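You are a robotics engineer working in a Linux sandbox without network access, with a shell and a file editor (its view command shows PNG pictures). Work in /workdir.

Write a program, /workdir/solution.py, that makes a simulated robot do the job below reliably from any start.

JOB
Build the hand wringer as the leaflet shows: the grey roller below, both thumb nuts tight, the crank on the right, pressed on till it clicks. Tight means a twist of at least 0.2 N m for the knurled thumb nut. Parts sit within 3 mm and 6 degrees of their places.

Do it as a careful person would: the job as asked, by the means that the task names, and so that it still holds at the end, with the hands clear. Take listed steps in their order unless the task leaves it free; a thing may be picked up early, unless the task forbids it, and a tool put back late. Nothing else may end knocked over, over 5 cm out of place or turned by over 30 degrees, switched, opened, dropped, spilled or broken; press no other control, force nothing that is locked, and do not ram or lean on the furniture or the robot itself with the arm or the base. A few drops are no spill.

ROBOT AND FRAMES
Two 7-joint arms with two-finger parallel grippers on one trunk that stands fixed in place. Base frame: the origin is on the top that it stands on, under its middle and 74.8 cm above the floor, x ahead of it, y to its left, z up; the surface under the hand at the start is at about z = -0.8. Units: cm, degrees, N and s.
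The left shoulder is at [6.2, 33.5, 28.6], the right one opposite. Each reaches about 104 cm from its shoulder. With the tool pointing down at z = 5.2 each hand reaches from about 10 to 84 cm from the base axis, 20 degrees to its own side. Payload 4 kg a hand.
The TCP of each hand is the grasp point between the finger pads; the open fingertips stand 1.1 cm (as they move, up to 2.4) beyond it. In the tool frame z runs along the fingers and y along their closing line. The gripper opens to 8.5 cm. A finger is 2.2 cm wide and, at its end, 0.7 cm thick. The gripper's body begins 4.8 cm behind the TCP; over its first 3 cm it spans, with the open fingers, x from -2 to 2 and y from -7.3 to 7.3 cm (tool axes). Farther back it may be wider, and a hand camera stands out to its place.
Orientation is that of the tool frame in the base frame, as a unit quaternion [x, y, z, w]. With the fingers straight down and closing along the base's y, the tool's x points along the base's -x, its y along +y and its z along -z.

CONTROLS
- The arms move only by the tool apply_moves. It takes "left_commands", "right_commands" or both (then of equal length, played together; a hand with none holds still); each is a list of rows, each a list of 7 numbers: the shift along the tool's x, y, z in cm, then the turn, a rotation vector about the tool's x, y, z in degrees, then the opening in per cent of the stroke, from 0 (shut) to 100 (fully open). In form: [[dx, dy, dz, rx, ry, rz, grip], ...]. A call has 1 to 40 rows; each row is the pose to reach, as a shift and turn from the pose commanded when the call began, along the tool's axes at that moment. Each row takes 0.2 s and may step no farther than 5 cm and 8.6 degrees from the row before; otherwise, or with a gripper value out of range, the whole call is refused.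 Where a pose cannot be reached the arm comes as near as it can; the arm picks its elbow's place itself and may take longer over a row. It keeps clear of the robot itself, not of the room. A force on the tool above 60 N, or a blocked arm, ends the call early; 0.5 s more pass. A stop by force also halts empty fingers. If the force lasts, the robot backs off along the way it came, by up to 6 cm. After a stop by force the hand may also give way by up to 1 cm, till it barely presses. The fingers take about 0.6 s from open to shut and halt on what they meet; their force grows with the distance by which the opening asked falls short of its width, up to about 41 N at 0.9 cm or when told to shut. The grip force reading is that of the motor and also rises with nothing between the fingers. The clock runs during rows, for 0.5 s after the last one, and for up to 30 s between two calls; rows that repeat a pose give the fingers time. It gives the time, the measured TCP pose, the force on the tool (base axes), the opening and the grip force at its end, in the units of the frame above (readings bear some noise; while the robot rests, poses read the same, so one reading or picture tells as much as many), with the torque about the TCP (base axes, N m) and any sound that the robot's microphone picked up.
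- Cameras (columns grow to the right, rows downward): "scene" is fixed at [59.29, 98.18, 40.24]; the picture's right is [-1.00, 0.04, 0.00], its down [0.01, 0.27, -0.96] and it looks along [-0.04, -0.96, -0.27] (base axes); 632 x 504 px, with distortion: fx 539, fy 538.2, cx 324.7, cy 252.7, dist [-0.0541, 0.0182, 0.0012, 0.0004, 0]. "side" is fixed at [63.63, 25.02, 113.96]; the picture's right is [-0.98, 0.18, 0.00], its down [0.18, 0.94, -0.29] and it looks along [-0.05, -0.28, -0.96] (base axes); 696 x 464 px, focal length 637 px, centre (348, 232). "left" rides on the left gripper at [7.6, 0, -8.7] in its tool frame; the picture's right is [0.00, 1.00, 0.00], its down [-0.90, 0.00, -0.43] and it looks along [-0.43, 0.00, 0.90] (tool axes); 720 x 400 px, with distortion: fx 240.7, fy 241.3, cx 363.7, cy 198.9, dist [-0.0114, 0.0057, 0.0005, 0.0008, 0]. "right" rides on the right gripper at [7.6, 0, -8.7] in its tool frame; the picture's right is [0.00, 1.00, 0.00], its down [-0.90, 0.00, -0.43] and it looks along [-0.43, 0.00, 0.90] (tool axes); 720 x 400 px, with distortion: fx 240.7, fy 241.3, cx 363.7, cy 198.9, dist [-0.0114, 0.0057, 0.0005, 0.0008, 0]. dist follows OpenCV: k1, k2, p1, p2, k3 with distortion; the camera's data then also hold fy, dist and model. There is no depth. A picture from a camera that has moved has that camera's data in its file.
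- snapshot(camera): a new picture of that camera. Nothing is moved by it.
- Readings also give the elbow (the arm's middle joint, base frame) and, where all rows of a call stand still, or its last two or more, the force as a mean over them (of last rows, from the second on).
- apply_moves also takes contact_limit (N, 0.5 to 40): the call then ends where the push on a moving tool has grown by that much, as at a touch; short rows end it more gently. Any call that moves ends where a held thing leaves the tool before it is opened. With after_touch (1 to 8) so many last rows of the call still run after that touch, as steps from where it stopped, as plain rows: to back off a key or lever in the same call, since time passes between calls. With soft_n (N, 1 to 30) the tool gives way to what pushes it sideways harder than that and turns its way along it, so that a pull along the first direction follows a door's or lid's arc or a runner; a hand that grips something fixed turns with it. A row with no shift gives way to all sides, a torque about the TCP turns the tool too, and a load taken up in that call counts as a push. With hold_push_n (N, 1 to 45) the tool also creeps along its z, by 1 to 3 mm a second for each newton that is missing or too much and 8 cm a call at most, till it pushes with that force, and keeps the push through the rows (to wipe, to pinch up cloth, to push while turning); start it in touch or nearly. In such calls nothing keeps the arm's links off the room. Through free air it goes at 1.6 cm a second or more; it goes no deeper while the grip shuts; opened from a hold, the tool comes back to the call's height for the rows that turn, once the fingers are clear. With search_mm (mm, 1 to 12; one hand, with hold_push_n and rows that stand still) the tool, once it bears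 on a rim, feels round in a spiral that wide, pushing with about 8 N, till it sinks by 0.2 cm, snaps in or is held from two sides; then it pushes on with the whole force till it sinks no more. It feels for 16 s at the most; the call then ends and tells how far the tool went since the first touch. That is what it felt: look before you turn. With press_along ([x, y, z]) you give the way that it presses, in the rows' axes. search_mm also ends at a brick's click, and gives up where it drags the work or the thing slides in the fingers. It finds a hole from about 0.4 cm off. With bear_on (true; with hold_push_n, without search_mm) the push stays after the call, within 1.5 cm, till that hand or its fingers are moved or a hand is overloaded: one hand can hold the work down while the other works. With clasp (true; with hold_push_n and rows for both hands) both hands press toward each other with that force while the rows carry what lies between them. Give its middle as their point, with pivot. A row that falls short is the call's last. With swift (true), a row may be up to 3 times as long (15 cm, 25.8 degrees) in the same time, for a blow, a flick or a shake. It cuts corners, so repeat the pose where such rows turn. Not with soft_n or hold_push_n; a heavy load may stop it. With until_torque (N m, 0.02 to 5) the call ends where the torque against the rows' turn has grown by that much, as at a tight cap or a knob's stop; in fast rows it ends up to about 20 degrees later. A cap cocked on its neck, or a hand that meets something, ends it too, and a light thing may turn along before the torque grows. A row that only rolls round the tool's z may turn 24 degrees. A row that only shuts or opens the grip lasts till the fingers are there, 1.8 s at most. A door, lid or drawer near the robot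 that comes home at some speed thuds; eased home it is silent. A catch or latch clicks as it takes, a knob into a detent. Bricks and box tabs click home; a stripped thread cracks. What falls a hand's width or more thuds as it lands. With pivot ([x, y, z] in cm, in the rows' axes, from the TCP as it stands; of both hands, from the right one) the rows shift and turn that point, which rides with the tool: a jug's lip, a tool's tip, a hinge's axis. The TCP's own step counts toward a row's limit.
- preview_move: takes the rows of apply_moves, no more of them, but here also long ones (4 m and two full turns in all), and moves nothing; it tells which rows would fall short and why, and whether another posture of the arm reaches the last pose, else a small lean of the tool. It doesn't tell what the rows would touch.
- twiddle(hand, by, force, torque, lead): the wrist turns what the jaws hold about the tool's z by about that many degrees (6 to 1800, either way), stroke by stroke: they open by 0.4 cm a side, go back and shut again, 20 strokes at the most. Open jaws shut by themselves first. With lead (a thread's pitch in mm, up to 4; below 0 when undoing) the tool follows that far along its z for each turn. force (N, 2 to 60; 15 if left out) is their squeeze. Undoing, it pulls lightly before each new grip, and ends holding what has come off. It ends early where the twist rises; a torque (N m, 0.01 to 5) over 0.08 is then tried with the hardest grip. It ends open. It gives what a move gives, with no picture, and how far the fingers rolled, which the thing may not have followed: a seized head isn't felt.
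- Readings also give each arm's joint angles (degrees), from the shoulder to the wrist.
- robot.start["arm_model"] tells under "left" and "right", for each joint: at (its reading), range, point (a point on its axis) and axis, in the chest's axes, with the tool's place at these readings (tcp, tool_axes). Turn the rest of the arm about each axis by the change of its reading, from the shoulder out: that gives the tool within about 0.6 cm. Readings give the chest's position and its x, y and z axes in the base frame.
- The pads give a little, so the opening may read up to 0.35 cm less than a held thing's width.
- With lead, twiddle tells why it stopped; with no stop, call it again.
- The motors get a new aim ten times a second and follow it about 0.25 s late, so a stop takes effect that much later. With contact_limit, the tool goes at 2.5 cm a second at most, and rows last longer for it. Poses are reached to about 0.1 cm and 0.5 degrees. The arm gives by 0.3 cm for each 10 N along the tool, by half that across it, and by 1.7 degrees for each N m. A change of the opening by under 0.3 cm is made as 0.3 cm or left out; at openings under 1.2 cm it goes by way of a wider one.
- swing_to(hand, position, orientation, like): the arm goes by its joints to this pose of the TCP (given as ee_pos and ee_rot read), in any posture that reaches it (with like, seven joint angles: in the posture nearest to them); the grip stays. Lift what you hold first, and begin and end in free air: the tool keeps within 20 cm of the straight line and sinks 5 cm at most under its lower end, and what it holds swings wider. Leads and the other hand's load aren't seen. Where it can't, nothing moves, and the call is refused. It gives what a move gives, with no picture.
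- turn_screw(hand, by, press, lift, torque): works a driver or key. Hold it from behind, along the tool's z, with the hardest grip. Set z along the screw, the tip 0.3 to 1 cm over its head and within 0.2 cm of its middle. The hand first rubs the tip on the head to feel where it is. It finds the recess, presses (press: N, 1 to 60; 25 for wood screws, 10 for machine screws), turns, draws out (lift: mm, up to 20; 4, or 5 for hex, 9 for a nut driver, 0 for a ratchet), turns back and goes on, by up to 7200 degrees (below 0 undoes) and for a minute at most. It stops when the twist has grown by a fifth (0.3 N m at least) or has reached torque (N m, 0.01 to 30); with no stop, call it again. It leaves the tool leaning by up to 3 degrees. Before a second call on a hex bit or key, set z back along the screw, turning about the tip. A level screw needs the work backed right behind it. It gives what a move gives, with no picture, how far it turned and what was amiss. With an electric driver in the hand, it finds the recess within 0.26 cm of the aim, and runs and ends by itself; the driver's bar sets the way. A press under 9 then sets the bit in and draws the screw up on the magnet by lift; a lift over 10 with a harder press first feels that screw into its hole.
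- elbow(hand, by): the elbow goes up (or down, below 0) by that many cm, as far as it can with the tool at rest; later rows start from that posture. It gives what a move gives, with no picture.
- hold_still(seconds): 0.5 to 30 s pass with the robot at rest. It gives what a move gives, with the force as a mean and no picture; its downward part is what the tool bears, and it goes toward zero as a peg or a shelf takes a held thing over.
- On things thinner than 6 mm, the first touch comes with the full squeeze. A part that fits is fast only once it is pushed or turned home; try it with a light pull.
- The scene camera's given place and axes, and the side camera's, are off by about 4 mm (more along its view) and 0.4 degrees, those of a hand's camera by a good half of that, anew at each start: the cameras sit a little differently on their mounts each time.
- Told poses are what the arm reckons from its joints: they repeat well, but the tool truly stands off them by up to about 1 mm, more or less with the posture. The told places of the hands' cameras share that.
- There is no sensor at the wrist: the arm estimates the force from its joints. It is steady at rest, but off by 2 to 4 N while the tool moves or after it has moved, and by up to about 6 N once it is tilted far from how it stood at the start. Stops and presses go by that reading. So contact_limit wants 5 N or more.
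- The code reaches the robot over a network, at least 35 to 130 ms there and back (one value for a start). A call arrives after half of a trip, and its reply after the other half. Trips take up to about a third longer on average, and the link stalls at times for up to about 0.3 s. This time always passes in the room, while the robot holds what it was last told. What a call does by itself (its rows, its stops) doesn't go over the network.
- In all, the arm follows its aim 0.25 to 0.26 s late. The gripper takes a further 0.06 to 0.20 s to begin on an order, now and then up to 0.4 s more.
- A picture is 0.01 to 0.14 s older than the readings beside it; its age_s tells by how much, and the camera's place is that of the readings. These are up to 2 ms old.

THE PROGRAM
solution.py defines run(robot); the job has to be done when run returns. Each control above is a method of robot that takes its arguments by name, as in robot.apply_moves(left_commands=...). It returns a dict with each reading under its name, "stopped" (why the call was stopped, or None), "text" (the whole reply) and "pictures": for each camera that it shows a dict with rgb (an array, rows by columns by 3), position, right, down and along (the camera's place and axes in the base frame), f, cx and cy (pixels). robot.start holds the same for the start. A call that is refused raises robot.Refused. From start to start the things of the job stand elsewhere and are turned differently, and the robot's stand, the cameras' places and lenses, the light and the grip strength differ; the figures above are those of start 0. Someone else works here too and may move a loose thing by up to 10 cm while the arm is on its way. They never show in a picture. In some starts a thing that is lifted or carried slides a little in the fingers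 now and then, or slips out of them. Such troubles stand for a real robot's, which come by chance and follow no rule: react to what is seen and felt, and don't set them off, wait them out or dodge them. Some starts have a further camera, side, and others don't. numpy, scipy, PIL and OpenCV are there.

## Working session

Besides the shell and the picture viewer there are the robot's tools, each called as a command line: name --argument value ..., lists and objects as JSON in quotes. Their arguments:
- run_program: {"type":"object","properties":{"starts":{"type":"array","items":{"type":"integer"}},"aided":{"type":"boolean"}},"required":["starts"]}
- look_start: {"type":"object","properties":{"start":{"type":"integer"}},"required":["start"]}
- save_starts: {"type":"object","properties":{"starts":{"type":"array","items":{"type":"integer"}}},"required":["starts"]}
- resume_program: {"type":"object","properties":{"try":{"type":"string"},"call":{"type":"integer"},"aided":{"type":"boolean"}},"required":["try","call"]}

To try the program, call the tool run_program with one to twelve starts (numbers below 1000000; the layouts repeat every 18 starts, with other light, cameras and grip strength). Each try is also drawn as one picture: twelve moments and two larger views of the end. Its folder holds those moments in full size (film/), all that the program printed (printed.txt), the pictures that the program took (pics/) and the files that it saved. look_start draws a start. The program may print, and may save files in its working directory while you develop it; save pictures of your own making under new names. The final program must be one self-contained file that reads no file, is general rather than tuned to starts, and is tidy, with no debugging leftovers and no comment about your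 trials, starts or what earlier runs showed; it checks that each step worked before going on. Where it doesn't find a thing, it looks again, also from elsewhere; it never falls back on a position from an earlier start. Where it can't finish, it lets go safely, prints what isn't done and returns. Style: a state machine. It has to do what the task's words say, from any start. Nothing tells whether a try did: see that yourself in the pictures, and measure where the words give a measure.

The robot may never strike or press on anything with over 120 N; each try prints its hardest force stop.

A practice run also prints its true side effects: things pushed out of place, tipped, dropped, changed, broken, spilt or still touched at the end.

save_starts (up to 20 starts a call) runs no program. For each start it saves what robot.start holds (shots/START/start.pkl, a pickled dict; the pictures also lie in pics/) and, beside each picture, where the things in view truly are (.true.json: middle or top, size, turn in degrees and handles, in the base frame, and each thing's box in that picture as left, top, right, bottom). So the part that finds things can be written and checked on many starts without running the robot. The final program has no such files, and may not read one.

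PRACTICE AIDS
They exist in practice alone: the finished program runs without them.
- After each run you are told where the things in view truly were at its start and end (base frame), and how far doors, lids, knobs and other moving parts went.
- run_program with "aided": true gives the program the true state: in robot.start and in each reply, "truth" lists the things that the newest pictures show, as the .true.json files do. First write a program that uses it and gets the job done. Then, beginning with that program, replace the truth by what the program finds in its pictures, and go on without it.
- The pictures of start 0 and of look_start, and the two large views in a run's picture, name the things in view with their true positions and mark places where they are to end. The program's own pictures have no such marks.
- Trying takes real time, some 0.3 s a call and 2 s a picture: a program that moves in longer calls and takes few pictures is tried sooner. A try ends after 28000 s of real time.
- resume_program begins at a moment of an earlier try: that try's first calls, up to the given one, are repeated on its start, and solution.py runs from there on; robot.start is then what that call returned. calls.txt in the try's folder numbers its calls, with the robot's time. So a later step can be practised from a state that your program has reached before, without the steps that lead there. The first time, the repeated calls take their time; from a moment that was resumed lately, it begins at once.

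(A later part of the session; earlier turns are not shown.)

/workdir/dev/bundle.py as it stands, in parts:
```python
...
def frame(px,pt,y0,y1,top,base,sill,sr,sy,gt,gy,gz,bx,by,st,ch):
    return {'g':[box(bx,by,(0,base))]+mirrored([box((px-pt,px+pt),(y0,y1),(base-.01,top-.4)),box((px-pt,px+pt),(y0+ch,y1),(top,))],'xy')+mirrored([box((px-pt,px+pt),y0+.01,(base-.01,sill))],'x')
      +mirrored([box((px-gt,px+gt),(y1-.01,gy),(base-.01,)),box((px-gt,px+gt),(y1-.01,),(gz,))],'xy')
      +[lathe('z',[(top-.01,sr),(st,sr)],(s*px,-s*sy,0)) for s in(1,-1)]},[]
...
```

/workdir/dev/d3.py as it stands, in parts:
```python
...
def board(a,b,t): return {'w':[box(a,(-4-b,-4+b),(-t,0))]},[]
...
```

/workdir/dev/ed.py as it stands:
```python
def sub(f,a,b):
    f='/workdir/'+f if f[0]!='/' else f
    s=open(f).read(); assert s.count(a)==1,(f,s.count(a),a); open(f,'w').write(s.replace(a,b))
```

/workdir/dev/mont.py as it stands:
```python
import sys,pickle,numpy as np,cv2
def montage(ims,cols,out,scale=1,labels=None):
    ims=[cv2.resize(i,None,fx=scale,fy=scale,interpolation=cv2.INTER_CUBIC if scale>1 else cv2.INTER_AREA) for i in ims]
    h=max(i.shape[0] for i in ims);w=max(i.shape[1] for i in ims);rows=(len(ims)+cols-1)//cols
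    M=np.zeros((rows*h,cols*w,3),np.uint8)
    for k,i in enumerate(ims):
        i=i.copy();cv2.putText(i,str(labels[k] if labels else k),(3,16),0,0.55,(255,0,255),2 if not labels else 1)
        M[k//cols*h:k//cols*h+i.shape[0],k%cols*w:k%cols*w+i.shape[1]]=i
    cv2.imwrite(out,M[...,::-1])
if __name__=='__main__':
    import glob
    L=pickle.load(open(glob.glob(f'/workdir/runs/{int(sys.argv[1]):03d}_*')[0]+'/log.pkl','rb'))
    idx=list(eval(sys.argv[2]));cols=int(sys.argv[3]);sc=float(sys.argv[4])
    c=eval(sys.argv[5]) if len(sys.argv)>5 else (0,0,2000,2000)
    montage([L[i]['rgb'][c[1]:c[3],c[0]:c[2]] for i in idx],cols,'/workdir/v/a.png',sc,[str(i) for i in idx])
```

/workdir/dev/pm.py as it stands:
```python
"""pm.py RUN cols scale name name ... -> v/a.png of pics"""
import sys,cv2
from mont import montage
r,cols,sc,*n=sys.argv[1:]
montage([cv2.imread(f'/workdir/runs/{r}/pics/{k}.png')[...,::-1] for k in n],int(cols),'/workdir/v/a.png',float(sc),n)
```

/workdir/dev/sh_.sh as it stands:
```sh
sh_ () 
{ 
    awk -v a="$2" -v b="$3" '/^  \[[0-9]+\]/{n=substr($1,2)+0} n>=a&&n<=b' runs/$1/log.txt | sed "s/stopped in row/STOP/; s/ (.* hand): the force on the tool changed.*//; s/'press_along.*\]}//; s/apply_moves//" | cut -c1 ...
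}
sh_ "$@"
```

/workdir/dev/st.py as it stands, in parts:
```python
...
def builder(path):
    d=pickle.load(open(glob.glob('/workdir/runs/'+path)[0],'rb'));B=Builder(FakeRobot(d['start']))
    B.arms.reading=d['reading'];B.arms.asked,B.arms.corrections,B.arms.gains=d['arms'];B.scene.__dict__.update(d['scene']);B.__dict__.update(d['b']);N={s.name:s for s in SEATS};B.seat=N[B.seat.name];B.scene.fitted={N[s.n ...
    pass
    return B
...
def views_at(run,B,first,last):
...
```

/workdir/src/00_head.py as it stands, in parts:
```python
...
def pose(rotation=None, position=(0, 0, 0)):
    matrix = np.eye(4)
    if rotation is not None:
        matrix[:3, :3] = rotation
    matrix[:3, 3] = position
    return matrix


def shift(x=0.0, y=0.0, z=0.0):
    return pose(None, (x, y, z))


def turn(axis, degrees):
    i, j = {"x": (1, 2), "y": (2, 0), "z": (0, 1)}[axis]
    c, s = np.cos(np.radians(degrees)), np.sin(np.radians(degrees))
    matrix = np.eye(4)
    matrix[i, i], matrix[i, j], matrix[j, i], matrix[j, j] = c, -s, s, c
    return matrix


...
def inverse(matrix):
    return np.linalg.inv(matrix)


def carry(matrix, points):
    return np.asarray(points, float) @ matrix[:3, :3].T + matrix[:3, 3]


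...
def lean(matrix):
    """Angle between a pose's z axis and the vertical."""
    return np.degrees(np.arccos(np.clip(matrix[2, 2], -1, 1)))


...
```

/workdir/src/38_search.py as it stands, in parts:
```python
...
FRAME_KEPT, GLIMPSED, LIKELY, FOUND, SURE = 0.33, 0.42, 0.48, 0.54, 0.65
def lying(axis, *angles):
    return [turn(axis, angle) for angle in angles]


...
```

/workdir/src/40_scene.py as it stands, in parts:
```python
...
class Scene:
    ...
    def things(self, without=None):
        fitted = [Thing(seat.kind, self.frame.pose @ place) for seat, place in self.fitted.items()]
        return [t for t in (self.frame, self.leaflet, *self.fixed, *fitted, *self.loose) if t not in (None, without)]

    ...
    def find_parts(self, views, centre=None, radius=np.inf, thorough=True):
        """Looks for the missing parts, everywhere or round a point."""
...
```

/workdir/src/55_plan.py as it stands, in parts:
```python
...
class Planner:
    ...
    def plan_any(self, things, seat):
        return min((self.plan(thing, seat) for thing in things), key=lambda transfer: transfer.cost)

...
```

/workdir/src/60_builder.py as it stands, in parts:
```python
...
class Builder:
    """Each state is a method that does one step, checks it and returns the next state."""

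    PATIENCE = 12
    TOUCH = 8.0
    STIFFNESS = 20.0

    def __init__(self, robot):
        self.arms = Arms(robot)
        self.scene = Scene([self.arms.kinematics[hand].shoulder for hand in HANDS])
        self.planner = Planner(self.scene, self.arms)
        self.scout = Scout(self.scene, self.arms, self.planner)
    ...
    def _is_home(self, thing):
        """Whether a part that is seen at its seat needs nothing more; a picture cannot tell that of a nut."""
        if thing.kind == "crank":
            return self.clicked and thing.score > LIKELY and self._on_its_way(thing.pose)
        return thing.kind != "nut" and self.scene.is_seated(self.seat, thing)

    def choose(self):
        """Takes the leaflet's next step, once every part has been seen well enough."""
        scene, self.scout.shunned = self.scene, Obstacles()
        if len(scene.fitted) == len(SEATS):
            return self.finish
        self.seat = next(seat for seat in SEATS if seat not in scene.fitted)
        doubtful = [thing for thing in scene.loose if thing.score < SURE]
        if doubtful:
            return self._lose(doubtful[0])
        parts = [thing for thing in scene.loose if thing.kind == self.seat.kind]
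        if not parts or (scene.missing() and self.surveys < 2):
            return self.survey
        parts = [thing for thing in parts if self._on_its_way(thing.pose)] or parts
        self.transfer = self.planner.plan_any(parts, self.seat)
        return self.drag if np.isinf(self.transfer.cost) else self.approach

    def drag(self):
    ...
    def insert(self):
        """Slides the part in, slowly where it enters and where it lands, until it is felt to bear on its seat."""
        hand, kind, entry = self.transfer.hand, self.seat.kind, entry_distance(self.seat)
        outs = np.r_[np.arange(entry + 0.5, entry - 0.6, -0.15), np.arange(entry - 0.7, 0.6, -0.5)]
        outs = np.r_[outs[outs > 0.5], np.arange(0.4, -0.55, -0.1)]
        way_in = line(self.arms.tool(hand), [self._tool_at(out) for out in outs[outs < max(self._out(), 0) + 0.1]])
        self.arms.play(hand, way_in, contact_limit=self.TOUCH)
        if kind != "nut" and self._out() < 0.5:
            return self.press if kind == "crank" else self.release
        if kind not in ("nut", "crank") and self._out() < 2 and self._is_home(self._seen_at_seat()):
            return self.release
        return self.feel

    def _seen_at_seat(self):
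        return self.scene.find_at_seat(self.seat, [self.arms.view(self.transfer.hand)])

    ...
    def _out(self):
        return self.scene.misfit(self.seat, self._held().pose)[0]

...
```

```bash
cd /workdir && cat src/38_search.py; cat dev/i1.py | head -30
```

```text
# ---------------------------------------------------------------- searching the pictures

LEVEL, LEANING, ANYHOW = (1, 1, 0.03, 0.3, 0.3, 20), (0.5, 0.5, 0.3, 15, 15, 20), (1, 1, 1, 25, 25, 25)
FRAME_KEPT, GLIMPSED, LIKELY, FOUND, SURE = 0.33, 0.42, 0.48, 0.54, 0.65


def lying(axis, *angles):
    return [turn(axis, angle) for angle in angles]


# The ways in which each kind of thing comes to rest: first the usual ones, then the rare ones.
RESTS = {
    "liner": (lying("x", 0, 180), lying("x", 90) + lying("y", 90)),
    "block": (lying("x", 0), lying("x", 25, 58, 90, 122) + lying("y", 25, 60, 90)),
    "spring": (lying("x", 0, 90), lying("x", 45)),
    "nut": (lying("x", 0, 180), lying("x", 46, 90)),
    "bar": (lying("x", 0) + lying("y", 3.5), lying("x", 90, 142, 180)),
    "crank": ([turn("y", -2.3) @ rest for rest in lying("x", 86, -86)], lying("y", -90, 55)),
    "grey roller": (lying("x", 0), []),
    "yellow roller": (lying("x", 0), []),
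}
ROUND = ("spring", "nut")


def resting(kind, rest, yaws):
    """Poses of a thing that rests in one way on the plane z = 0, with its middle over the origin."""
    shape = SHAPES[kind]
    x, y, _ = carry(rest, shape.inner.mean(axis=0) if kind in ("crank", "yellow roller") else shape.middle)
    if abs(rest[2, 2]) > 0.9999 and kind in (*ROUND, "liner", "block", "bar", "grey roller", "frame"):
        yaws = yaws[:1] if kind in ROUND else yaws[yaws < yaws[0] + 180]
    return [turn("z", yaw) @ shift(-x, -y, -carry(rest, shape.corners)[:, 2].min()) @ rest for yaw in yaws]


def search(kind, views, others, poses, offsets, spread=LEVEL, axes=None, slack=1.5):
    """The best fit among the poses, each tried at all the offsets."""
    guesses = []
    for place in poses:
        drawn = outlines(Thing(kind, place), views, others, most=200)
        if drawn:
            scores = sum(o.share * o.scan(offsets, slack) for o in drawn) / (sum(o.share for o in drawn) + 0.2)
            for _ in range(3 if len(poses) == 1 < len(offsets) else 1):
                peak = offsets[scores.argmax()]
                guesses.append((scores.max(), shift(*peak) @ place))
                scores -= np.linalg.norm(offsets - peak, axis=1) < 0.25
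    reaches = (3 * slack, 3 * slack, 2 * slack, 3, 2, 2, 1.5)
    return best(Thing(kind, poses[0]), *(fit(kind, guess, views, others, spread, axes, reaches)
                                         for _, guess in sorted(guesses, key=lambda guess: -guess[0])[:3]))


def likely_spots(kind, views, known, board, near=(0, 0), radius=np.inf):
    """Places, in the board's axes, where all pictures show the colour of that kind; the likeliest first."""
    shape, cell = SHAPES[kind], 0.5
    heights = {"liner": (0.6, 1.0, 3, 6), "block": (0.1, 1.2, 2.4), "spring": (0.1, 1.1), "bar": (0.2, 1.0),
               "crank": (0.3, 1.2), "frame": (1.0,)}.get(kind, (1.6,))
    xs, ys = np.arange(-55, 55, cell), np.arange(-20, 26, cell)
    grid = lattice(xs, ys, heights)
    points = carry(board.pose, grid)
    pixels = [view.project(points) for view in views]
    paints = np.array([v.look_up(v.paint(shape.paints[0]), p) * v.shows(p) for v, p in zip(views, pixels)])
    some = np.flatnonzero((paints.max(axis=0) > 0.4) & (np.linalg.norm(grid[:, :2] - near, axis=1) < radius))
    weights = np.array([v.shows(p[some]) * v.focal[0] / 8 / np.linalg.norm(points[some] - v.pose[:3, 3], axis=1)
                        for v, p in zip(views, pixels)])
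    for (index, view), thing in itertools.product(enumerate(views), [*known, Thing("floor", board.pose)]):
        weights[index] *= ~thing.hides(view, points[some], 99 if thing.shape.paints[0] == shape.paints[0] else 1.5)
    votes = np.zeros(len(points))
    votes[some] = (weights * paints[:, some]).sum(axis=0) / (weights.sum(axis=0) + 0.3)
    heat = ramp(votes, 0.3, 0.9).reshape(len(xs), len(ys), -1)
    heat = (np.minimum.accumulate(heat, axis=2) if kind == "liner" else heat).mean(axis=2)
    cells, spots = grid[::len(heights), :2].reshape(len(xs), len(ys), 2), []
    for _ in range(8):
        blurred = ndimage.gaussian_filter(heat, 0.25 * shape.radius / cell, mode="constant")
        if blurred.max() < 0.06:
            break
        centre = cells.reshape(-1, 2)[blurred.argmax()]
        for _ in range(3):
            mass = heat * (np.linalg.norm(cells - centre, axis=2) < (1.8 if kind == "block" else shape.radius))
            centre = np.average(cells.reshape(-1, 2), axis=0, weights=mass.ravel() + 1e-12)
        heat = heat - mass
        spots.append(centre)
    return spots


def propped(kind, centre, views, known):
    """The best fit of a thing that leans on something near a point, in whatever way."""
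    middle, steps = shift(*SHAPES[kind].middle), np.linspace(-2, 2, 7)
    poses = np.array([pose(rotation, centre) for rotation in Rotation.random(400, 0).as_matrix()]) @ inverse(middle)

    def refined(guesses):
        return best(*(fit(kind, guess, views, known, ANYHOW, reaches=(10, 8, 6, 6, 4, 4, 3, 2, 2, 1.5)) for guess in guesses))

    thing = refined(search(kind, views, known, batch, lattice(steps, steps, steps), ANYHOW, slack=4).pose
                    for batch in np.split(poses, 8))
    return refined(thing.pose @ middle @ flip @ quarter @ inverse(middle)
                   for flip in lying("x", 0, 180) for quarter in lying("z", 0, 90))


def identify(kinds, spot, views, known, board, frame, thorough):
    """Which of the kinds lies at a spot on the board, on the frame's foot or on the table, and how."""
    centre = carry(board.pose, [[*spot, 1.5]])
    on_foot = (np.abs(carry(inverse(frame.pose), centre)[0, :2]) < FOOT_HALF + 1).all()
    views = sorted((view for view in views if in_sight(view, centre, known)[0]),
                   key=lambda view: np.linalg.norm(centre - view.pose[:3, 3]))
    beyond, found = (np.abs(spot) - BOARD_HALF).max(), Thing("board", board.pose)
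    for stage, kind in itertools.product((0, 1), kinds):
        if stage and found.score > SURE + 0.05:
            break
        radius = SHAPES[kind].radius
        steps = np.linspace(-1, 1, 15) * (0.5 + min(0.4 * radius, 3))
        sunk = [0, -0.5, -1] if on_foot else [0] if beyond < -2 else [1] if beyond > radius + 1 else [0, 0.5, 1]
        offsets = lattice(steps, steps, -BOARD_THICKNESS * np.array(sunk)) @ board.pose[:3, :3].T
        for rest in RESTS[kind][stage]:
            poses = resting(kind, rest, np.arange(0, 360, 15 if radius < 4 else 10 if radius < 8 else 5))
            thing = search(kind, views[:4], known, board.pose @ shift(*spot) @ poses, offsets)
            if thing.score > max(FOUND, found.score) - 0.14 and len(views) > 1:
                leaning = fit(kind, fit(kind, thing.pose, views[:6], known, LEANING).pose, views[:4], known, LEANING)
                leaning.score -= 0.035
                thing = best(thing, leaning)
            thing.score -= 0.03 * (rest[2, 2] < -0.3)
            found = best(found, thing)
    for kind in kinds if thorough and found.score < SURE and len(views) > 1 else ():
        thing = propped(kind, centre[0] + UP, views[:4], known)
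        lowest = carry(inverse(board.pose) @ thing.pose, thing.shape.corners)[:, 2].min()
        thing.score = min(thing.score - 0.05, SURE - 0.01) * (lowest > -0.25 - BOARD_THICKNESS * max(sunk))
        found = best(found, thing)
    return found
"""replays saved inspections with and without the free search"""
from st import *
import time,re,sys
fs=sorted(glob.glob('/workdir/runs/'+sys.argv[1]+'/st*inspect.pkl'))[int(sys.argv[2])::2]
for f in fs:
    run,name=f.split('/')[-2:];n=int(name[2:5])
    ns=[int(x) for x in re.findall(r'^  \[(\d+)\]',open(f'/workdir/runs/{run}/log.txt').read(),re.M)]
    nx=min([x for x in ns if x>n],default=n+20)
    B=builder(run+'/'+name);S=B.scene;thing=B.sought
    x,y,z=carry(inverse(S.frame.pose),thing.middle)
    if S.leaflet: S.leaflet=Thing("leaflet",S.leaflet.pose)
    try: vs=views_at(run,B,n+1,nx)
    except Exception as e: print(run,name,'ERR',e);continue
    if abs(x)<16 and abs(y)<6 and z>2.5 and thing.kind==B.seat.kind: vs=vs[2:]
    if not vs: continue
    centre=carry(S.frame.pose,(x,y,1.5));known=list(S.loose);out=[]
    for r,v in ((5,vs[:2]),(14,vs))[:1+(len(vs)>2)]:
        res=[]
        for th in (False,True):
            S.loose=list(known);t0=time.time();S.find_parts(v,centre,r+thing.shape.radius,th)
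            res.append(' '.join(f'{t.kind} {t.score:.2f} {t.middle.round(1)} {lean(t.pose):.0f}' for t in S.loose if t not in known))
        print(run,name,thing.kind,r,len(v),'|',res[0],'|','same' if res[0]==res[1] else 'DIFF '+res[1],f'{time.time()-t0:.0f}s',flush=True)
```

```bash
cd /workdir/dev && cat > t.py <<'EOF'
from st import *
for n,nx in((194,198),(206,210)):
    B=builder(f'041_start123/st{n}_inspect.pkl');S=B.scene;thing=B.sought
    vs=views_at('041_start123',B,n+1,nx);known=list(S.loose)
    x,y,z=carry(inverse(S.frame.pose),thing.middle)
    S.find_parts(vs,carry(S.frame.pose,(x,y,1.5)),5+thing.shape.radius,False)
    for t in S.loose:
        if t not in known:
            print(t.kind,t.score,t.middle,lean(t.pose))
            for dz in(0,1):
              for f in (np.eye(4),shift(z=.78)@turn('x',180)):
                u=fit('bar',shift(z=dz)@t.pose@f,vs,S.things(t),LEANING);u=fit('bar',u.pose,vs,S.things(t),LEANING);print('   ',dz,u.score,u.middle,lean(u.pose),carry(inverse(S.board.pose)@u.pose,u.shape.corners)[:,2].min())
EOF
python3 t.py
```

```text
bar 0.548350746344331 [61.96 -7.08  1.99] 0.3395735185612498
    0 0.5680492603669972 [61.94 -7.06  1.95] 0.7941962633350982 -0.16250620608848787
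    0 0.5942181982922763 [61.99 -7.07  0.32] 176.70072594948687 -1.7377904249682778
    1 0.5743217808081279 [61.97 -7.03  2.74] 1.3433646827454868 0.6289958243399032
    1 0.517775379503509 [62.02 -7.03  1.42] 177.04891941477254 -0.6552489532067258
bar 0.7200828133857011 [61.89 -6.84  1.67] 172.80107568519972
    0 0.785739935287736 [61.89 -6.84  1.67] 172.792967589472 -0.9902977744663874
    0 0.7930555046236395 [61.79 -7.01  3.19] 7.316161610479477 -0.20000968420940946
    1 0.6357546750766594 [61.83 -6.99  2.05] 173.30480412257728 -0.558184143995553
    1 0.6315201327179991 [61.75 -7.18  3.69] 7.527288941735633 0.2622306383040849
```

```bash
cd /workdir/dev && cp t.py t2.py && cat > t.py <<'EOF'
from ed import sub
f='src/38_search.py'
sub(f,'''lying("x", 90, 142, 180)),''','''lying("y", 7.5, 13) + lying("x", 90, 142, 180)),''')
sub(f,'''"grey roller": (lying("x", 0), []),''','''"grey roller": (lying("x", 0), lying("y", 7)),''')
sub(f,'''"yellow roller": (lying("x", 0), []),''','''"yellow roller": (lying("x", 0), lying("y", -7, 7)),''')
sub(f,'''def identify(kinds''','''def depth_in(board, thing):
    """How far a thing would reach into the board or the table."""
    corners = carry(inverse(board.pose) @ thing.pose, thing.shape.corners)
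    beside = (np.abs(corners[:, :2]) > BOARD_HALF - 0.5).any(axis=1)
    return -(corners[:, 2] + BOARD_THICKNESS * beside).min()


def identify(kinds''')
sub(f,'''leaning.score -= 0.035
''','''leaning.score -= 0.035 + 0.2 * max(depth_in(board, leaning) - 0.4, 0)
''')
sub(f,'''        lowest = carry(inverse(board.pose) @ thing.pose, thing.shape.corners)[:, 2].min()
        thing.score = min(thing.score - 0.05, SURE - 0.01) * (lowest > -0.25 - BOARD_THICKNESS * max(sunk))
''','''        thing.score = min(thing.score - 0.05, SURE - 0.01) * (depth_in(board, thing) < 0.25)
''')
EOF
python3 t.py; python3 t2.py | grep -v "^  "; cd ..;  bash dev/sh_.sh 041_start122 165 184 | grep -v "search frame" | cut -c1-190; bash dev/sh_.sh 041_start125 140 149 | grep -v "search frame" | cut -c1-190;  bash dev/sh_.sh 041_start121 31 40 | grep -v "search frame" | cut -c1-190
```

```text
bar 0.7208073466921158 [62.   -7.04  3.27] 7.240949625800795
bar 0.7494535489816301 [61.79 -7.01  3.19] 7.308990488528191
  [166] grip t=407 cpu=106 
      #167  right {'contact_limit': 8.0} F[-0.6, 1.5, -0.6] M[-0.19, 0.01, -0.23] o3.6 p[45.46, -19.16, 4.19] 
  [168] lift t=412 cpu=106 
  [169] carry_over t=413 cpu=106 
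    search bar 0.65 err[0.   0.07 0.08] tilt1/1 yaw-0.1
    search bar 0.74 err[0.02 0.08 0.53] tilt3/1 yaw-0.0
    fit frame 0.72 d[0.06 0.05 0.06][-0.  -0.   0.1] err[0.05 0.01 0.04] tilt0/0 yaw-0.3
  [171] replan t=416 cpu=106 [4.21 0.17 2.92]
  [171] carry_over t=416 cpu=107 
    search bar 0.70 err[0.04 0.03 0.51] tilt0/3 yaw0.0
    search bar 0.71 err[0.04 0.03 0.41] tilt0/3 yaw0.0
    fit frame 0.78 d[ 0.   -0.    0.06][-0. -0. -0.] err[0.06 0.01 0.03] tilt0/0 yaw-0.3
  [173] align t=417 cpu=107 [3.7  0.09 0.36]
      #174  right {'contact_limit': 8.0} F[-1.2, -0.9, -2.0] M[0.01, -0.15, -0.05] o1.6 p[53.3, 14.54, 19.68] 
    search bar 0.74 err[0.05 0.03 0.46] tilt0/3 yaw0.5
    search bar 0.75 err[0.05 0.03 0.23] tilt2/3 yaw0.5
    fit frame 0.71 d[0.03 0.01 0.06][-0.  0.  0.] err[0.08 0.02 0.03] tilt0/0 yaw-0.3
  [175] insert t=419 cpu=107 [1.94 0.05 0.33]
      #176  right {'contact_limit': 8.0} F[1.5, -0.4, -0.5] M[-0.12, 0.27, -0.05] o1.6 p[53.3, 14.57, 18.27] STOP 15
  [176] feel t=423 cpu=107 [0.53 0.03 0.51]
      #177  right {'hold_push_n': 8.0, 'search_mm': 4,  F[-3.4, -0.4, 8.0] M[0.09, -0.16, 0.75] o1.68 p[53.3, 14.44, 18.21] the right tool went since the first touch: [-0.03, -0.12, -0.04]
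    search bar 0.61 err[-0.08 -0.05  0.53] tilt2/0 yaw-1.2
    search bar 0.72 err[-0.04  0.11  0.16] tilt2/0 yaw-0.7
    fit frame 0.71 d[-0.04 -0.03  0.05][-0.  -0.  -0.2] err[ 0.04 -0.01  0.03] tilt0/0 yaw-0.5
  [179] insert t=441 cpu=108 [0.85 0.06 2.23]
      #180  right {'contact_limit': 8.0} F[-1.8, -0.7, -1.0] M[-0.05, 0.28, 0.49] o1.63 p[53.34, 14.38, 18.62] STOP 12
  [180] feel t=444 cpu=108 [0.52 0.09 0.22]
      #181  right {'hold_push_n': 8.0, 'search_mm': 4,  F[-0.9, 1.1, -0.7] M[-0.41, 0.28, 0.29] o1.6 p[53.4, 14.51, 18.22] the right tool went since the first touch: [0.06, 0.07, -0.28] | ST
  [181] insert t=453 cpu=108 [0.12 0.01 0.23]
      #182  right {'contact_limit': 8.0} F[0.8, 1.6, -1.3] M[-0.38, 0.2, 0.3] o1.6 p[53.4, 14.5, 18.2] STOP 8
  [182] release t=455 cpu=108 [0.1  0.   0.19]
    search bar 0.74 err[-0.03 -0.1   0.02] tilt3/0 yaw-0.2
    search bar 0.83 err[ 0.04 -0.07 -0.01] tilt3/0 yaw-0.3
  [140] carry_over t=325 cpu=48 
    search bar 0.65 err[-0.09 -0.09  0.54] tilt3/0 yaw-0.3
    search bar 0.68 err[-0.07 -0.03  0.26] tilt3/0 yaw-0.2
    fit frame 0.69 d[-0.16 -0.11  0.03][-0.   0.  -0.1] err[-0.1  -0.05 -0.01] tilt0/0 yaw0.2
  [142] align t=329 cpu=48 [3.67 0.1  3.27]
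      #143  right {'contact_limit': 8.0} F[0.7, -1.2, -1.6] M[0.24, 0.08, 0.04] o1.59 p[55.17, 10.46, 20.18] 
    search bar 0.68 err[ 0.03 -0.14  0.52] tilt1/3 yaw0.4
    search bar 0.73 err[ 0.05 -0.06  0.09] tilt2/3 yaw0.5
    fit frame 0.71 d[0.04 0.02 0.02][-0.  0.  0.] err[-0.06 -0.03 -0.03] tilt0/0 yaw0.2
  [144] insert t=330 cpu=48 [2.07 0.03 0.47]
      #145  right {'contact_limit': 8.0} F[0.1, -3.0, 0.1] M[0.27, 0.05, 0.13] o1.59 p[55.17, 10.5, 18.74] STOP 13
  [145] feel t=334 cpu=48 [0.63 0.02 0.19]
      #146  right {'hold_push_n': 8.0, 'search_mm': 4,  F[-2.3, -2.9, 7.2] M[0.27, 0.01, 0.88] o1.64 p[55.18, 10.5, 18.55] the right tool went since the first touch: [-0.02, -0.05, -0.17]
  [146] insert t=351 cpu=48 [0.45 0.05 2.23]
      #147  right {'contact_limit': 8.0} F[1.8, -1.0, 0.2] M[0.05, 0.16, 0.16] o1.59 p[55.2, 10.5, 18.55] STOP 8
  [147] release t=353 cpu=48 [0.45 0.03 1.08]
    search bar 0.77 err[-0.08 -0.04 -0.04] tilt3/0 yaw-0.4
    search bar 0.83 err[-0.02 -0.13 -0.05] tilt3/0 yaw-0.4
  [31] carry_over t=98 cpu=48 
    search liner 0.73 err[-0.07 -0.13  0.05] tilt1/1 yaw-0.4
    search liner 0.71 err[-0.08 -0.17 -0.14] tilt1/1 yaw-0.5
    fit frame 0.77 d[-0.02  0.01  0.06][0.1 0.  0.5] err[-0.07  0.04  0.12] tilt0/0 yaw0.2
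  [33] align t=103 cpu=48 [15.62  0.12  0.86]
      #34  right {'contact_limit': 8.0} F[1.0, -0.4, 1.9] M[0.01, 0.23, 0.1] o2.28 p[51.63, -12.0, 23.41] 
    search liner 0.71 err[-0.   -0.1   0.15] tilt0/0 yaw0.1
    search liner 0.72 err[-0.02 -0.12  0.2 ] tilt0/0 yaw0.0
    fit frame 0.74 d[0.05 0.03 0.06][0.1 0.  0.1] err[-0.02  0.08  0.12] tilt0/0 yaw0.3
  [35] insert t=106 cpu=48 [12.11  0.1   0.25]
      #36  right {'contact_limit': 8.0} F[0.2, -1.1, 2.3] M[-0.04, 0.09, 0.13] o2.28 p[51.68, -12.08, 22.86] STOP 8
  [36] feel t=108 cpu=48 [11.57  0.16  0.42]
      #37  right {'hold_push_n': 8.0, 'search_mm': 4,  F[0.4, 0.0, 2.0] M[0.1, -0.06, 0.21] o2.28 p[51.65, -12.15, 14.91] the right tool went since the first touch: [-0.01, -0.07, -7.92]
  [37] insert t=117 cpu=48 [3.62 0.06 0.42]
      #38  right {'contact_limit': 8.0} F[1.0, 1.5, 2.0] M[-0.24, 0.09, 0.24] o2.28 p[51.62, -12.14, 11.37] STOP 15
  [38] release t=120 cpu=48 [0.08 0.04 0.19]
    search liner 0.67 err[0.03 0.02 0.03] tilt1/0 yaw0.3
    search liner 0.73 err[-0.02 -0.14  0.24] tilt0/0 yaw0.0
```

```bash
cd /workdir/dev && cat > t.py <<'EOF'
from ed import sub
f='src/60_builder.py'
sub(f,'''        if kind != "nut" and self._out() < 0.5:
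            return self.press if kind == "crank" else self.release
        if kind not in ("nut", "crank") and self._out() < 2 and self._is_home(self._seen_at_seat()):
            return self.release
        return self.feel
''','''        if kind == "crank":
            return self.press if self._out() < 0.5 else self.feel
        if kind != "nut" and (self._out() < 0.7 or (self._out() < 2 and self._is_home(self._seen_at_seat()))):
            return self.release
        return self.feel
''')
sub(f,'''            return self.finish
        self.seat = next''','''            return self.finish
        if self.setbacks >= self.PATIENCE:
            return self.give_up
        self.seat = next''')
sub(f,'''        self.transfer = self.planner.plan_any(parts, self.seat)
''','''        self.transfer = self.planner.plan_any(parts, self.seat)
        self.setbacks += 0.5
''')
sub(f,'PATIENCE = 12','PATIENCE = 16')
EOF
python3 t.py; cd ..; cat dev/sum.py
```

```text
"""sum.py RUNNO... : one short digest per run"""
import sys,glob,re,itertools
for d in [d for n in sys.argv[1:] for d in sorted(glob.glob(f'/workdir/runs/{int(n):03d}_*'),key=lambda d:int(d.split('start')[1]))]:
    L=open(d+'/log.txt').read().split('\n');out=[];t=0;last='';cpu=0
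    for l in L:
        m=re.match(r'  \[(\d+)\] (\w+) t=(\d+) cpu=(\d+)',l)
        if m:
            t=m[3];cpu=m[4]
            if m[2] in('inspect','survey','replan','recover','look_elsewhere','give_up','feel') or m[2]==last=='insert': out.append(f'{m[2][:4] if m[2]!="insert" else "JAM"}@{m[1]}')
            last=m[2]
        elif l.startswith('=='): out.append('|'+''.join(w[0] if i<len(l[3:].split(':')[0].split())-1 else w[:3].capitalize() for i,w in enumerate(l[3:].split(':')[0].split()))+('' if 'fitting True' in l else '(park)'))
        elif 'heard' in l: out.append('<'+re.search(r'heard: ([^|]*)',l)[1].strip()+'@'+re.search(r'#(\d+)',l)[1]+'>')
        elif 'swing_to' in l and l[0]==' ': out.append('sw')
        elif l and l[0]!=' ': out.append('['+l.split(': ',1)[-1][:70]+']')
    out=[k+(f'x{n}' if (n:=len(list(g)))>1 else '') for k,g in itertools.groupby(out)]
    print(d.split('/')[-1],f'L{int(d.split("start")[1])%18} t={t} cpu={cpu}',' '.join(out)[:900])
```

run_program --starts '[130,141]' --aided true

```text
start 130: the program ran to its end; ended at 948 s after 411 calls; force stops 0; side effects: none; picture: runs/042_start130/film.png
truly, at the start (base frame, cm): bearing liner middle [81.9, -23.4, 0.3], turned 40.0 degrees; pressure block middle [62.5, -3.6, 2.6], turned -11.0 degrees; wringer spring middle [36.9, 15.1, 1.2], turned -11.0 degrees; bearing liner middle [56.7, 9.0, 4.2], turned -178.0 degrees; pressure block middle [29.7, 19.4, 2.6], turned -1.0 degrees; wringer spring middle [16.3, 20.6, 1.2], turned 1.0 degrees; grey roller middle [71.5, -3.5, 2.1], turned 52.0 degrees; yellow roller middle [35.0, 24.5, 2.1], turned 52.0 degrees; top bar middle [69.3, -24.8, 1.3], turned 134.0 degrees; knurled thumb nut middle [61.9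, 7.5, 0.9], turned 173.0 degrees; knurled thumb nut middle [50.0, 11.6, 0.9], turned 52.0 degrees; wringer crank middle [18.0, 12.3, 1.2], turned -71.0 degrees; hand wringer leaflet middle [36.8, -24.6, 12.4], turned 144.0 degrees; wringer frame middle [44.6, 0.1, 7.9], turned 142.0 degrees; wringer board middle [47.1, 3.3, 0.7], turned 142.0 degrees
truly, at the end (base frame, cm): bearing liner middle [37.1, 5.9, 6.4], turned -38.0 degrees; pressure block middle [52.2, -5.7, 11.1], turned -38.0 degrees; wringer spring middle [52.2, -5.6, 12.9], turned 48.0 degrees; bearing liner middle [52.1, -5.7, 6.4], turned 142.0 degrees; pressure block middle [37.1, 5.9, 11.1], turned 142.0 degrees; wringer spring middle [37.2, 6.0, 12.9], turned -29.0 degrees; grey roller middle [44.7, 0.2, 4.1], turned 52.0 degrees; yellow roller middle [43.8, 0.7, 8.0], turned 52.0 degrees; top bar middle [44.6, 0.1, 15.3], turned -37.0 degrees; knurled thumb nut middle [51.0, -7.2, 15.8], turned 167.0 degrees; knurled thumb nut middle [38.3, 7.5, 15.8], turned 123.0 degrees; wringer crank middle [33.5, 8.6, 5.4], turned -127.0 degrees
left spring: the fingers did not close on it as expected
left thumb nut: the right arm fell short by 12.4 cm: stopped in row 4 (right hand): the held thing left the tool; the commanded pose is now the measured one
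The wringer is built.

start 141: the program ran to its end; ended at 907 s after 382 calls; force stops 0; side effects: none; picture: runs/042_start141/film.png
truly, at the start (base frame, cm): bearing liner middle [57.8, 1.1, 5.0], turned 39.0 degrees; pressure block middle [58.2, 23.9, 2.5], turned 143.0 degrees; wringer spring middle [27.2, 21.9, 2.0], turned 56.0 degrees; bearing liner middle [73.3, 12.3, 5.0], turned -88.0 degrees; pressure block middle [28.6, 26.8, 3.4], turned 167.0 degrees; wringer spring middle [27.1, 17.2, 2.0], turned -65.0 degrees; grey roller middle [71.8, 6.4, 2.9], turned 57.0 degrees; yellow roller middle [33.1, 31.2, 2.9], turned 57.0 degrees; top bar middle [63.9, -6.8, 2.1], turned 70.0 degrees; knurled thumb nut middle [56.6, 15.3, 1.7], turned 73.0 degrees; knurled thumb nut middle [50.2, 26.8, 1.7], turned 4.0 degrees; wringer crank middle [15.8, 20.2, 2.0], turned -48.0 degrees; hand wringer leaflet middle [31.7, -16.6, 13.3], turned 155.0 degrees; wringer frame middle [44.8, 7.7, 8.7], turned 147.0 degrees; wringer board middle [47.0, 11.0, 1.5], turned 147.0 degrees
truly, at the end (base frame, cm): bearing liner middle [52.8, 2.5, 7.2], turned 147.0 degrees; pressure block middle [52.8, 2.6, 11.9], turned 147.0 degrees; wringer spring middle [36.9, 13.0, 13.7], turned -34.0 degrees; bearing liner middle [36.8, 12.8, 7.2], turned 147.0 degrees; pressure block middle [36.8, 12.8, 11.9], turned 147.0 degrees; wringer spring middle [52.9, 2.7, 13.7], turned 12.0 degrees; grey roller middle [44.8, 7.7, 4.9], turned 57.0 degrees; yellow roller middle [44.0, 8.1, 8.9], turned 58.0 degrees; top bar middle [45.0, 7.7, 16.1], turned 147.0 degrees; knurled thumb nut middle [37.9, 14.4, 16.6], turned 84.0 degrees; knurled thumb nut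 middle [51.8, 0.9, 16.6], turned 45.0 degrees; wringer crank middle [32.9, 14.9, 6.2], turned -122.0 degrees; orange t-shirt middle [10.4, -58.6, 3.2], its own corners (two of the hem, then the upper outer ends) [[10.1, -60.6, 2.1], [11.7, -59.2, 0.1], [6.3, -53.8, 0.1], [20.4, -62.2, 0.7]], the middle of its top edge [14.0, -53.6, 0.1], 19% lying open
left spring: the fingers did not close on it as expected
crank: no hand can back the frame up
The wringer is built.
```

```bash
cd /workdir; python3 dev/sum.py 42; grep -n "did not close\|no hand can" runs/042_*/log.txt
```

```text
042_start130 L4 t=936 cpu=96 insp@18 insp@22 |lLin |rLin(park)x2 |rLin |gRol |yRol |lpBlo |rpBlo |lSpr [the fingers did not close on it as expected] reco@133 insp@135 |lSpr |rSpr |tBar |ltNut [the right arm fell short by 12.4 cm: stopped in row 4 (right hand): th] reco@193 insp@195 |ltNut feel@210 |rtNut feel@292 |Cra(park) |Cra <snap@390> [The wringer is built.]
042_start141 L15 t=894 cpu=86 insp@18 |lLin |rLin insp@49 |gRol |yRol |lpBlo |rpBlo |lSpr [the fingers did not close on it as expected] reco@110 insp@112 |lSpr insp@130 |rSpr |tBar |ltNut feel@172 |rtNut feel@253 |Cra [no hand can back the frame up] reco@331 repl@332 |Cra <snap@354> [The wringer is built.]
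runs/042_start130/log.txt:184:left spring: the fingers did not close on it as expected
runs/042_start141/log.txt:156:left spring: the fingers did not close on it as expected
runs/042_start141/log.txt:501:crank: no hand can back the frame up
```

```bash
cd /workdir && bash dev/sh_.sh 042_start130 128 146 | grep -v "frame" | cut -c1-170; bash dev/sh_.sh 042_start141 104 122 | grep -v "frame" | cut -c1-170;  bash dev/sh_.sh 042_start141 320 382 | grep -v "frame" | cut -c1-150
```

```text
  [129] choose t=311 cpu=60 
== left spring: left cost 1.9 fitting True lean 0>0 w1.9
  [129] approach t=311 cpu=62 
    search spring 0.83 err[-0.01  0.02 -0.04] tilt1/0 yaw-41.5
  [131] grip t=315 cpu=62 
      #132  left {'contact_limit': 8.0} F[0.0, -2.2, 1.5] M[0.4, 0.14, 0.13] o3.92 p[36.95, 15.13, 3.1] 
left spring: the fingers did not close on it as expected
  [133] recover t=320 cpu=62 
  [135] inspect t=322 cpu=62 
    identify spring 0.66 err[-0.09  0.04 -0.03] tilt0/0 yaw-26.5 at[45.7 11.8  1.2] lean0
  [106] choose t=255 cpu=46 
== left spring: right cost 2.8 fitting True lean 0>0 w1.9
  [106] approach t=255 cpu=48 
    search spring 0.74 err[-0.   -0.06 -0.03] tilt2/0 yaw17.3
  [108] grip t=260 cpu=48 
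      #109  right {'contact_limit': 8.0} F[-0.5, -0.2, 0.8] M[0.19, 0.01, 0.2] o3.93 p[27.12, 17.14, 3.92] 
left spring: the fingers did not close on it as expected
  [110] recover t=265 cpu=48 
  [112] inspect t=267 cpu=48 
    identify spring 0.62 err[-0.05 -0.04 -0.02] tilt0/0 yaw30.4 at[25.1 12.3  2. ] lean0
    identify spring 0.77 err[ 0.18  0.52 -0.24] tilt90/0 yaw11.5 at[27.4 22.4  1.8] lean90
  [116] choose t=275 cpu=57 
== left spring: right cost 2.4 fitting True lean 0>0 w1.9
  [116] approach t=275 cpu=58 
    search spring 0.73 err[-0.02 -0.02 -0.02] tilt1/0 yaw-44.7
  [118] grip t=289 cpu=58 
      #119  right {'contact_limit': 8.0} F[0.9, 0.2, -0.3] M[0.05, 0.32, 0.23] o3.95 p[25.23, 12.35, 3.92] 
  [120] lift t=293 cpu=58 
  [121] carry_over t=295 cpu=58 
    search spring 0.47 err[-0.    0.04  0.1 ] tilt0/1 yaw-44.5
    search spring 0.49 err[-0.06 -0.04  0.24] tilt1/1 yaw-44.5
  [323] choose t=779 cpu=77 
== crank: right cost 11.9 fitting True lean 13>15 w2.36
  [323] approach t=779 cpu=77 
    search crank 0.84 err[ 0.03 -0.11 -0.02] tilt85/88 yaw0.2
  [326] grip t=790 cpu=77 
      #327  right {'contact_limit': 8.0} F[0.4, -1.1, 1.7] M[0.17, 0.05, 0.09] o4.39 p[14.46, 22.27, 3.87] 
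  [328] lift t=795 cpu=77 
  [329] carry_over t=797 cpu=77 
    search crank 0.67 err[-0.07 -0.17 -0.04] tilt90/91 yaw-0.8
    search crank 0.69 err[-0.06 -0.17 -0.02] tilt90/91 yaw-0.8
  [331] back_up t=800 cpu=78 [4.54 0.1  0.89]
  [331] recover t=800 cpu=78 [4.54 0.1  0.89]
  [332] replan t=801 cpu=78 [4.54 0.11 0.81]
  [332] carry_over t=801 cpu=81 
    search crank 0.76 err[-0.01 -0.02  0.05] tilt86/88 yaw0.3
    search crank 0.77 err[-0.02 -0.02  0.08] tilt87/88 yaw0.3
  [334] set_down t=811 cpu=82 
      #335  right {'contact_limit': 5} F[0.4, -0.3, 1.8] M[-0.03, -0.1, 0.12] o2.39 p[51.64, 16.15, 3.89] STOP 11
    search crank 0.83 err[-0.02 -0.01 -0.04] tilt86/88 yaw0.4
  [338] choose t=818 cpu=82 
== crank: left cost 4.7 fitting True lean 5>15 w2.36
  [338] approach t=818 cpu=83 
    search crank 0.81 err[ 0.04  0.1  -0.01] tilt87/88 yaw-0.5
  [341] grip t=828 cpu=83 
      #342  left {'contact_limit': 8.0} F[0.1, -0.5, -0.5] M[0.01, -0.01, 0.09] o4.37 p[51.53, 16.66, 3.88] 
  [343] lift t=832 cpu=83 
  [344] carry_over t=834 cpu=83 
    search crank 0.62 err[-0.05 -0.05 -0.  ] tilt75/90 yaw-1.0
    search crank 0.64 err[-0.06 -0.04  0.01] tilt75/90 yaw-1.1
  [346] back_up t=840 cpu=84 [4.57 0.12 1.22]
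      #348  right {'contact_limit': 8.0} F[-1.5, -1.8, 1.2] M[0.25, -0.33, -0.37] o0.0 p[55.76, -0.04, 9.75] 
  [348] align t=846 cpu=84 [4.56 0.12 1.21]
      #349  left {'contact_limit': 8.0} F[-0.5, 0.0, 0.1] M[-0.13, -0.01, -0.04] o2.39 p[31.68, 15.5, 10.58] 
    search crank 0.61 err[-0.09 -0.06  0.04] tilt75/89 yaw-0.8
    search crank 0.64 err[-0.1  -0.04  0.06] tilt75/89 yaw-1.0
  [350] insert t=848 cpu=84 [2.18 0.03 0.27]
      #351  left {'contact_limit': 8.0} F[-1.9, 0.0, -0.8] M[-0.16, -0.07, -0.08] o2.39 p[33.59, 14.29, 10.53] STOP 19
  [351] press t=853 cpu=84 [-0.08  0.09  0.5 ]
      #352  left {} F[-6.8, 3.2, -1.3] M[-0.15, 0.06, -0.02] o2.39 p[33.6, 14.28, 10.54] 
      #353  left {} F[-13.1, 6.4, 0.1] M[-0.07, 0.14, 0.0] o2.39 p[33.64, 14.32, 10.52] 
      #354  left {} F[-13.9, 6.9, 0.4] M[0.02, 0.24, 0.02] o2.37 p[33.71, 14.24, 10.49] heard: snap
      #355  left {} F[-3.7, 1.7, -2.3] M[-0.05, 0.2, -0.05] o2.37 p[33.64, 14.29, 10.5] 
  [356] turn_down t=859 cpu=84 [-0.17  0.1   0.32]
    search crank 0.79 err[-0.09  0.02  0.08] tilt73/90 yaw0.3
    search crank 0.80 err[-0.04  0.    0.01] tilt75/90 yaw-0.8
      #360  left {'contact_limit': 8.0} F[-0.3, -1.6, 0.8] M[0.16, 0.01, 0.02] o3.17 p[33.44, 14.25, 10.45] 
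  [363] turn_down t=870 cpu=84 [-0.01  0.04  0.04]
    search crank 0.77 err[-0.13  0.01  0.01] tilt44/90 yaw-0.4
    search crank 0.77 err[-0.06  0.02 -0.04] tilt46/90 yaw-1.0
      #367  left {'contact_limit': 8.0} F[-0.2, -1.1, 0.5] M[-0.11, -0.06, 0.24] o3.17 p[32.97, 13.67, 10.04] 
  [370] turn_down t=881 cpu=85 [0.02 0.02 0.04]
    search crank 0.75 err[-0.06 -0.04  0.02] tilt11/90 yaw0.2
    search crank 0.74 err[ 0.08  0.   -0.13] tilt12/90 yaw-0.1
      #374  left {'contact_limit': 8.0} F[0.0, -0.8, -0.6] M[-0.08, -0.05, 0.08] o3.17 p[32.97, 13.68, 9.94] 
  [377] turn_down t=891 cpu=85 [-0.02  0.13  0.06]
    search crank 0.70 err[-0.01 -0.02  0.03] tilt4/90 yaw-0.6
    search crank 0.74 err[-0.11 -0.06  0.09] tilt5/90 yaw-1.3
  [380] choose t=894 cpu=86 
  [380] finish t=894 cpu=86 
The wringer is built.
```

```bash
cd /workdir && bash dev/sh_.sh 042_start141 170 242 | grep -v "fit frame\|search \|joints" | sed 's/np.float64//g' | cut -c1-200 | awk 'NR<14 || NR>50'; grep twiddle runs/042_start141/log.txt | tail -3 | cut -c1-420
```

```text
  [171] insert t=391 cpu=65 [1.33 0.04 0.15]
      #172  left {'contact_limit': 8.0} F[-0.1, -1.3, 1.1] M[0.04, 0.1, 0.05] o2.55 p[51.81, 0.89, 19.28] STOP 11
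  [172] feel t=394 cpu=65 [0.67 0.02 0.15]
      #173  left {'hold_push_n': 8.0, 'search_mm': 2,  F[4.6, -0.4, 6.0] M[0.03, 0.24, -0.08] o2.55 p[51.77, 0.84, 19.16] the left tool went since the first touch: [-0.02, -0.04, -0.13]
  [173] ease t=411 cpu=65 [0.55 0.07 0.42]
  [176] spin t=414 cpu=65 
      p [51.77  0.85 19.16] F [ 1.  -0.7  5. ] j7 [ 41.1 -86.8] ecc [-0.   -0.05  2.07] misfit [0.55 0.07 0.47] [([51.8, 0.9, 17.2], 67.0), ([44.8, 7.7, 8.7], 147.0)]
  [177] centre t=419 cpu=65 
      p [51.61  0.97 18.77] F [ 0.7 -0.5 -0.5] j7 [ 6.3 51.5] ecc [ 0.02 -0.16  1.68] misfit [0.55 0.07 0.47] [([51.8, 0.9, 17.1], -104.0), ([44.8, 7.7, 8.7], 147.0)]
  [181] spin t=423 cpu=65 
      p [51.94  1.02 19.29] F [-0.2 -1.4 -1.1] j7 [ 66.9 -61.2] ecc [-0.17 -0.05  2.19] misfit [0.5  0.13 1.32] [([51.8, 0.9, 17.1], -104.0), ([44.8, 7.7, 8.7], 147.0)]
  [182] centre t=427 cpu=65 
      p [51.6   0.75 19.29] F [ 0.1 -1.2 -1.6] j7 [ 7.9 53.6] ecc [-0.24 -0.12  2.19] misfit [0.5  0.13 1.32] [([51.8, 0.9, 17.1], 76.0), ([44.8, 7.7, 8.7], 147.0)]
      p [51.85  0.92 18.9 ] F [-0.6 -0.1 -0.9] j7 [ 65.8 -63.3] ecc [-0.02 -0.02  2.22] misfit [0.07 0.03 0.51] [([51.8, 0.9, 16.7], 75.0), ([44.8, 7.7, 8.7], 147.0)]
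      #227 twiddle left {'by': 180, 'torque': 0.25, 'force': 20, 'lead': 1.0} F[-0.9, -0.4, 0.0] M[0.0, -0.07, 0.1] o3.85 p[51.79, 0.85, 18.81] fingers rolled: 180.0 | strokes: 2
  [227] centre t=532 cpu=69 
      p [51.79  0.85 18.81] F [-0.9 -0.4  0. ] j7 [31.8 81.4] ecc [-0.08  0.    2.13] misfit [0.07 0.03 0.51] [([51.8, 0.9, 16.6], -105.0), ([44.8, 7.7, 8.7], 147.0)]
  [231] tighten t=537 cpu=69 
      p [51.89  0.99 18.89] F [ 0.4 -0.5  0. ] j7 [ 65. -64.] ecc [-0.09 -0.04  2.27] misfit [-0.02  0.06  0.82] [([51.8, 0.9, 16.6], -105.0), ([44.8, 7.7, 8.7], 147.0)]
      #232 twiddle left {'by': 180, 'torque': 0.25, 'force': 20, 'lead': 1.0} F[0.4, -1.3, 0.1] M[0.06, 0.06, 0.07] o3.85 p[51.76, 0.84, 18.79] fingers rolled: 180.0 | strokes: 2
  [232] centre t=546 cpu=69 
      p [51.76  0.84 18.79] F [ 0.4 -1.3  0.1] j7 [31.3 81.4] ecc [-0.12 -0.01  2.17] misfit [-0.02  0.06  0.82] [([51.8, 0.9, 16.6], 76.0), ([44.8, 7.7, 8.7], 147.0)]
  [236] tighten t=551 cpu=70 
      p [51.9   0.97 18.79] F [-0.3 -1.  -1.1] j7 [ 66.5 -61.7] ecc [-0.08 -0.05  2.19] misfit [-0.02  0.04  0.88] [([51.8, 0.9, 16.6], 76.0), ([44.8, 7.7, 8.7], 147.0)]
      #237 twiddle left {'by': 180, 'torque': 0.25, 'force': 20, 'lead': 1.0} F[1.1, -1.4, 0.0] M[-0.06, 0.25, 0.17] o3.85 p[51.93, 0.96, 18.75] fingers rolled: 21.0 | strokes: 2 | stopped: 
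      #238 twiddle left {'by': 30, 'torque': 0.38, 'force': 60, 'lead': 1.0} F[0.8, -0.6, -1.0] M[0.01, 0.06, -0.18] o3.85 p[51.95, 0.93, 18.75] fingers rolled: 1.0 | strokes: 2 | stopped: t
  [238] centre t=577 cpu=70 
      p [51.95  0.93 18.75] F [ 0.8 -0.6 -1. ] j7 [ 63.6 -30.8] ecc [-0.13 -0.06  2.15] misfit [-0.02  0.04  0.88] [([51.8, 0.9, 16.6], 45.0), ([44.8, 7.7, 8.7], 147.0)]
  [242] choose t=581 cpu=70 
== right thumb nut: left cost 1.9 fitting True lean 0>0 w2.58
  [242] approach t=581 cpu=70 
      #313 twiddle left {'by': 180, 'torque': 0.25, 'force': 20, 'lead': 1.0} F[-1.1, 0.4, -0.2] M[-0.21, -0.03, -0.15] o3.85 p[37.96, 14.42, 18.76] fingers rolled: 180.0 | strokes: 2
      #318 twiddle left {'by': 180, 'torque': 0.25, 'force': 20, 'lead': 1.0} F[1.2, -1.1, -0.7] M[-0.08, 0.13, 0.02] o3.85 p[38.03, 14.52, 18.81] fingers rolled: 31.0 | strokes: 2 | stopped: the twist at the wrist rose to the torque asked for
      #319 twiddle left {'by': 30, 'torque': 0.38, 'force': 60, 'lead': 1.0} F[-1.0, -1.1, -0.8] M[-0.02, -0.11, -0.02] o3.85 p[38.03, 14.51, 18.83] fingers rolled: 30.0 | strokes: 1
```

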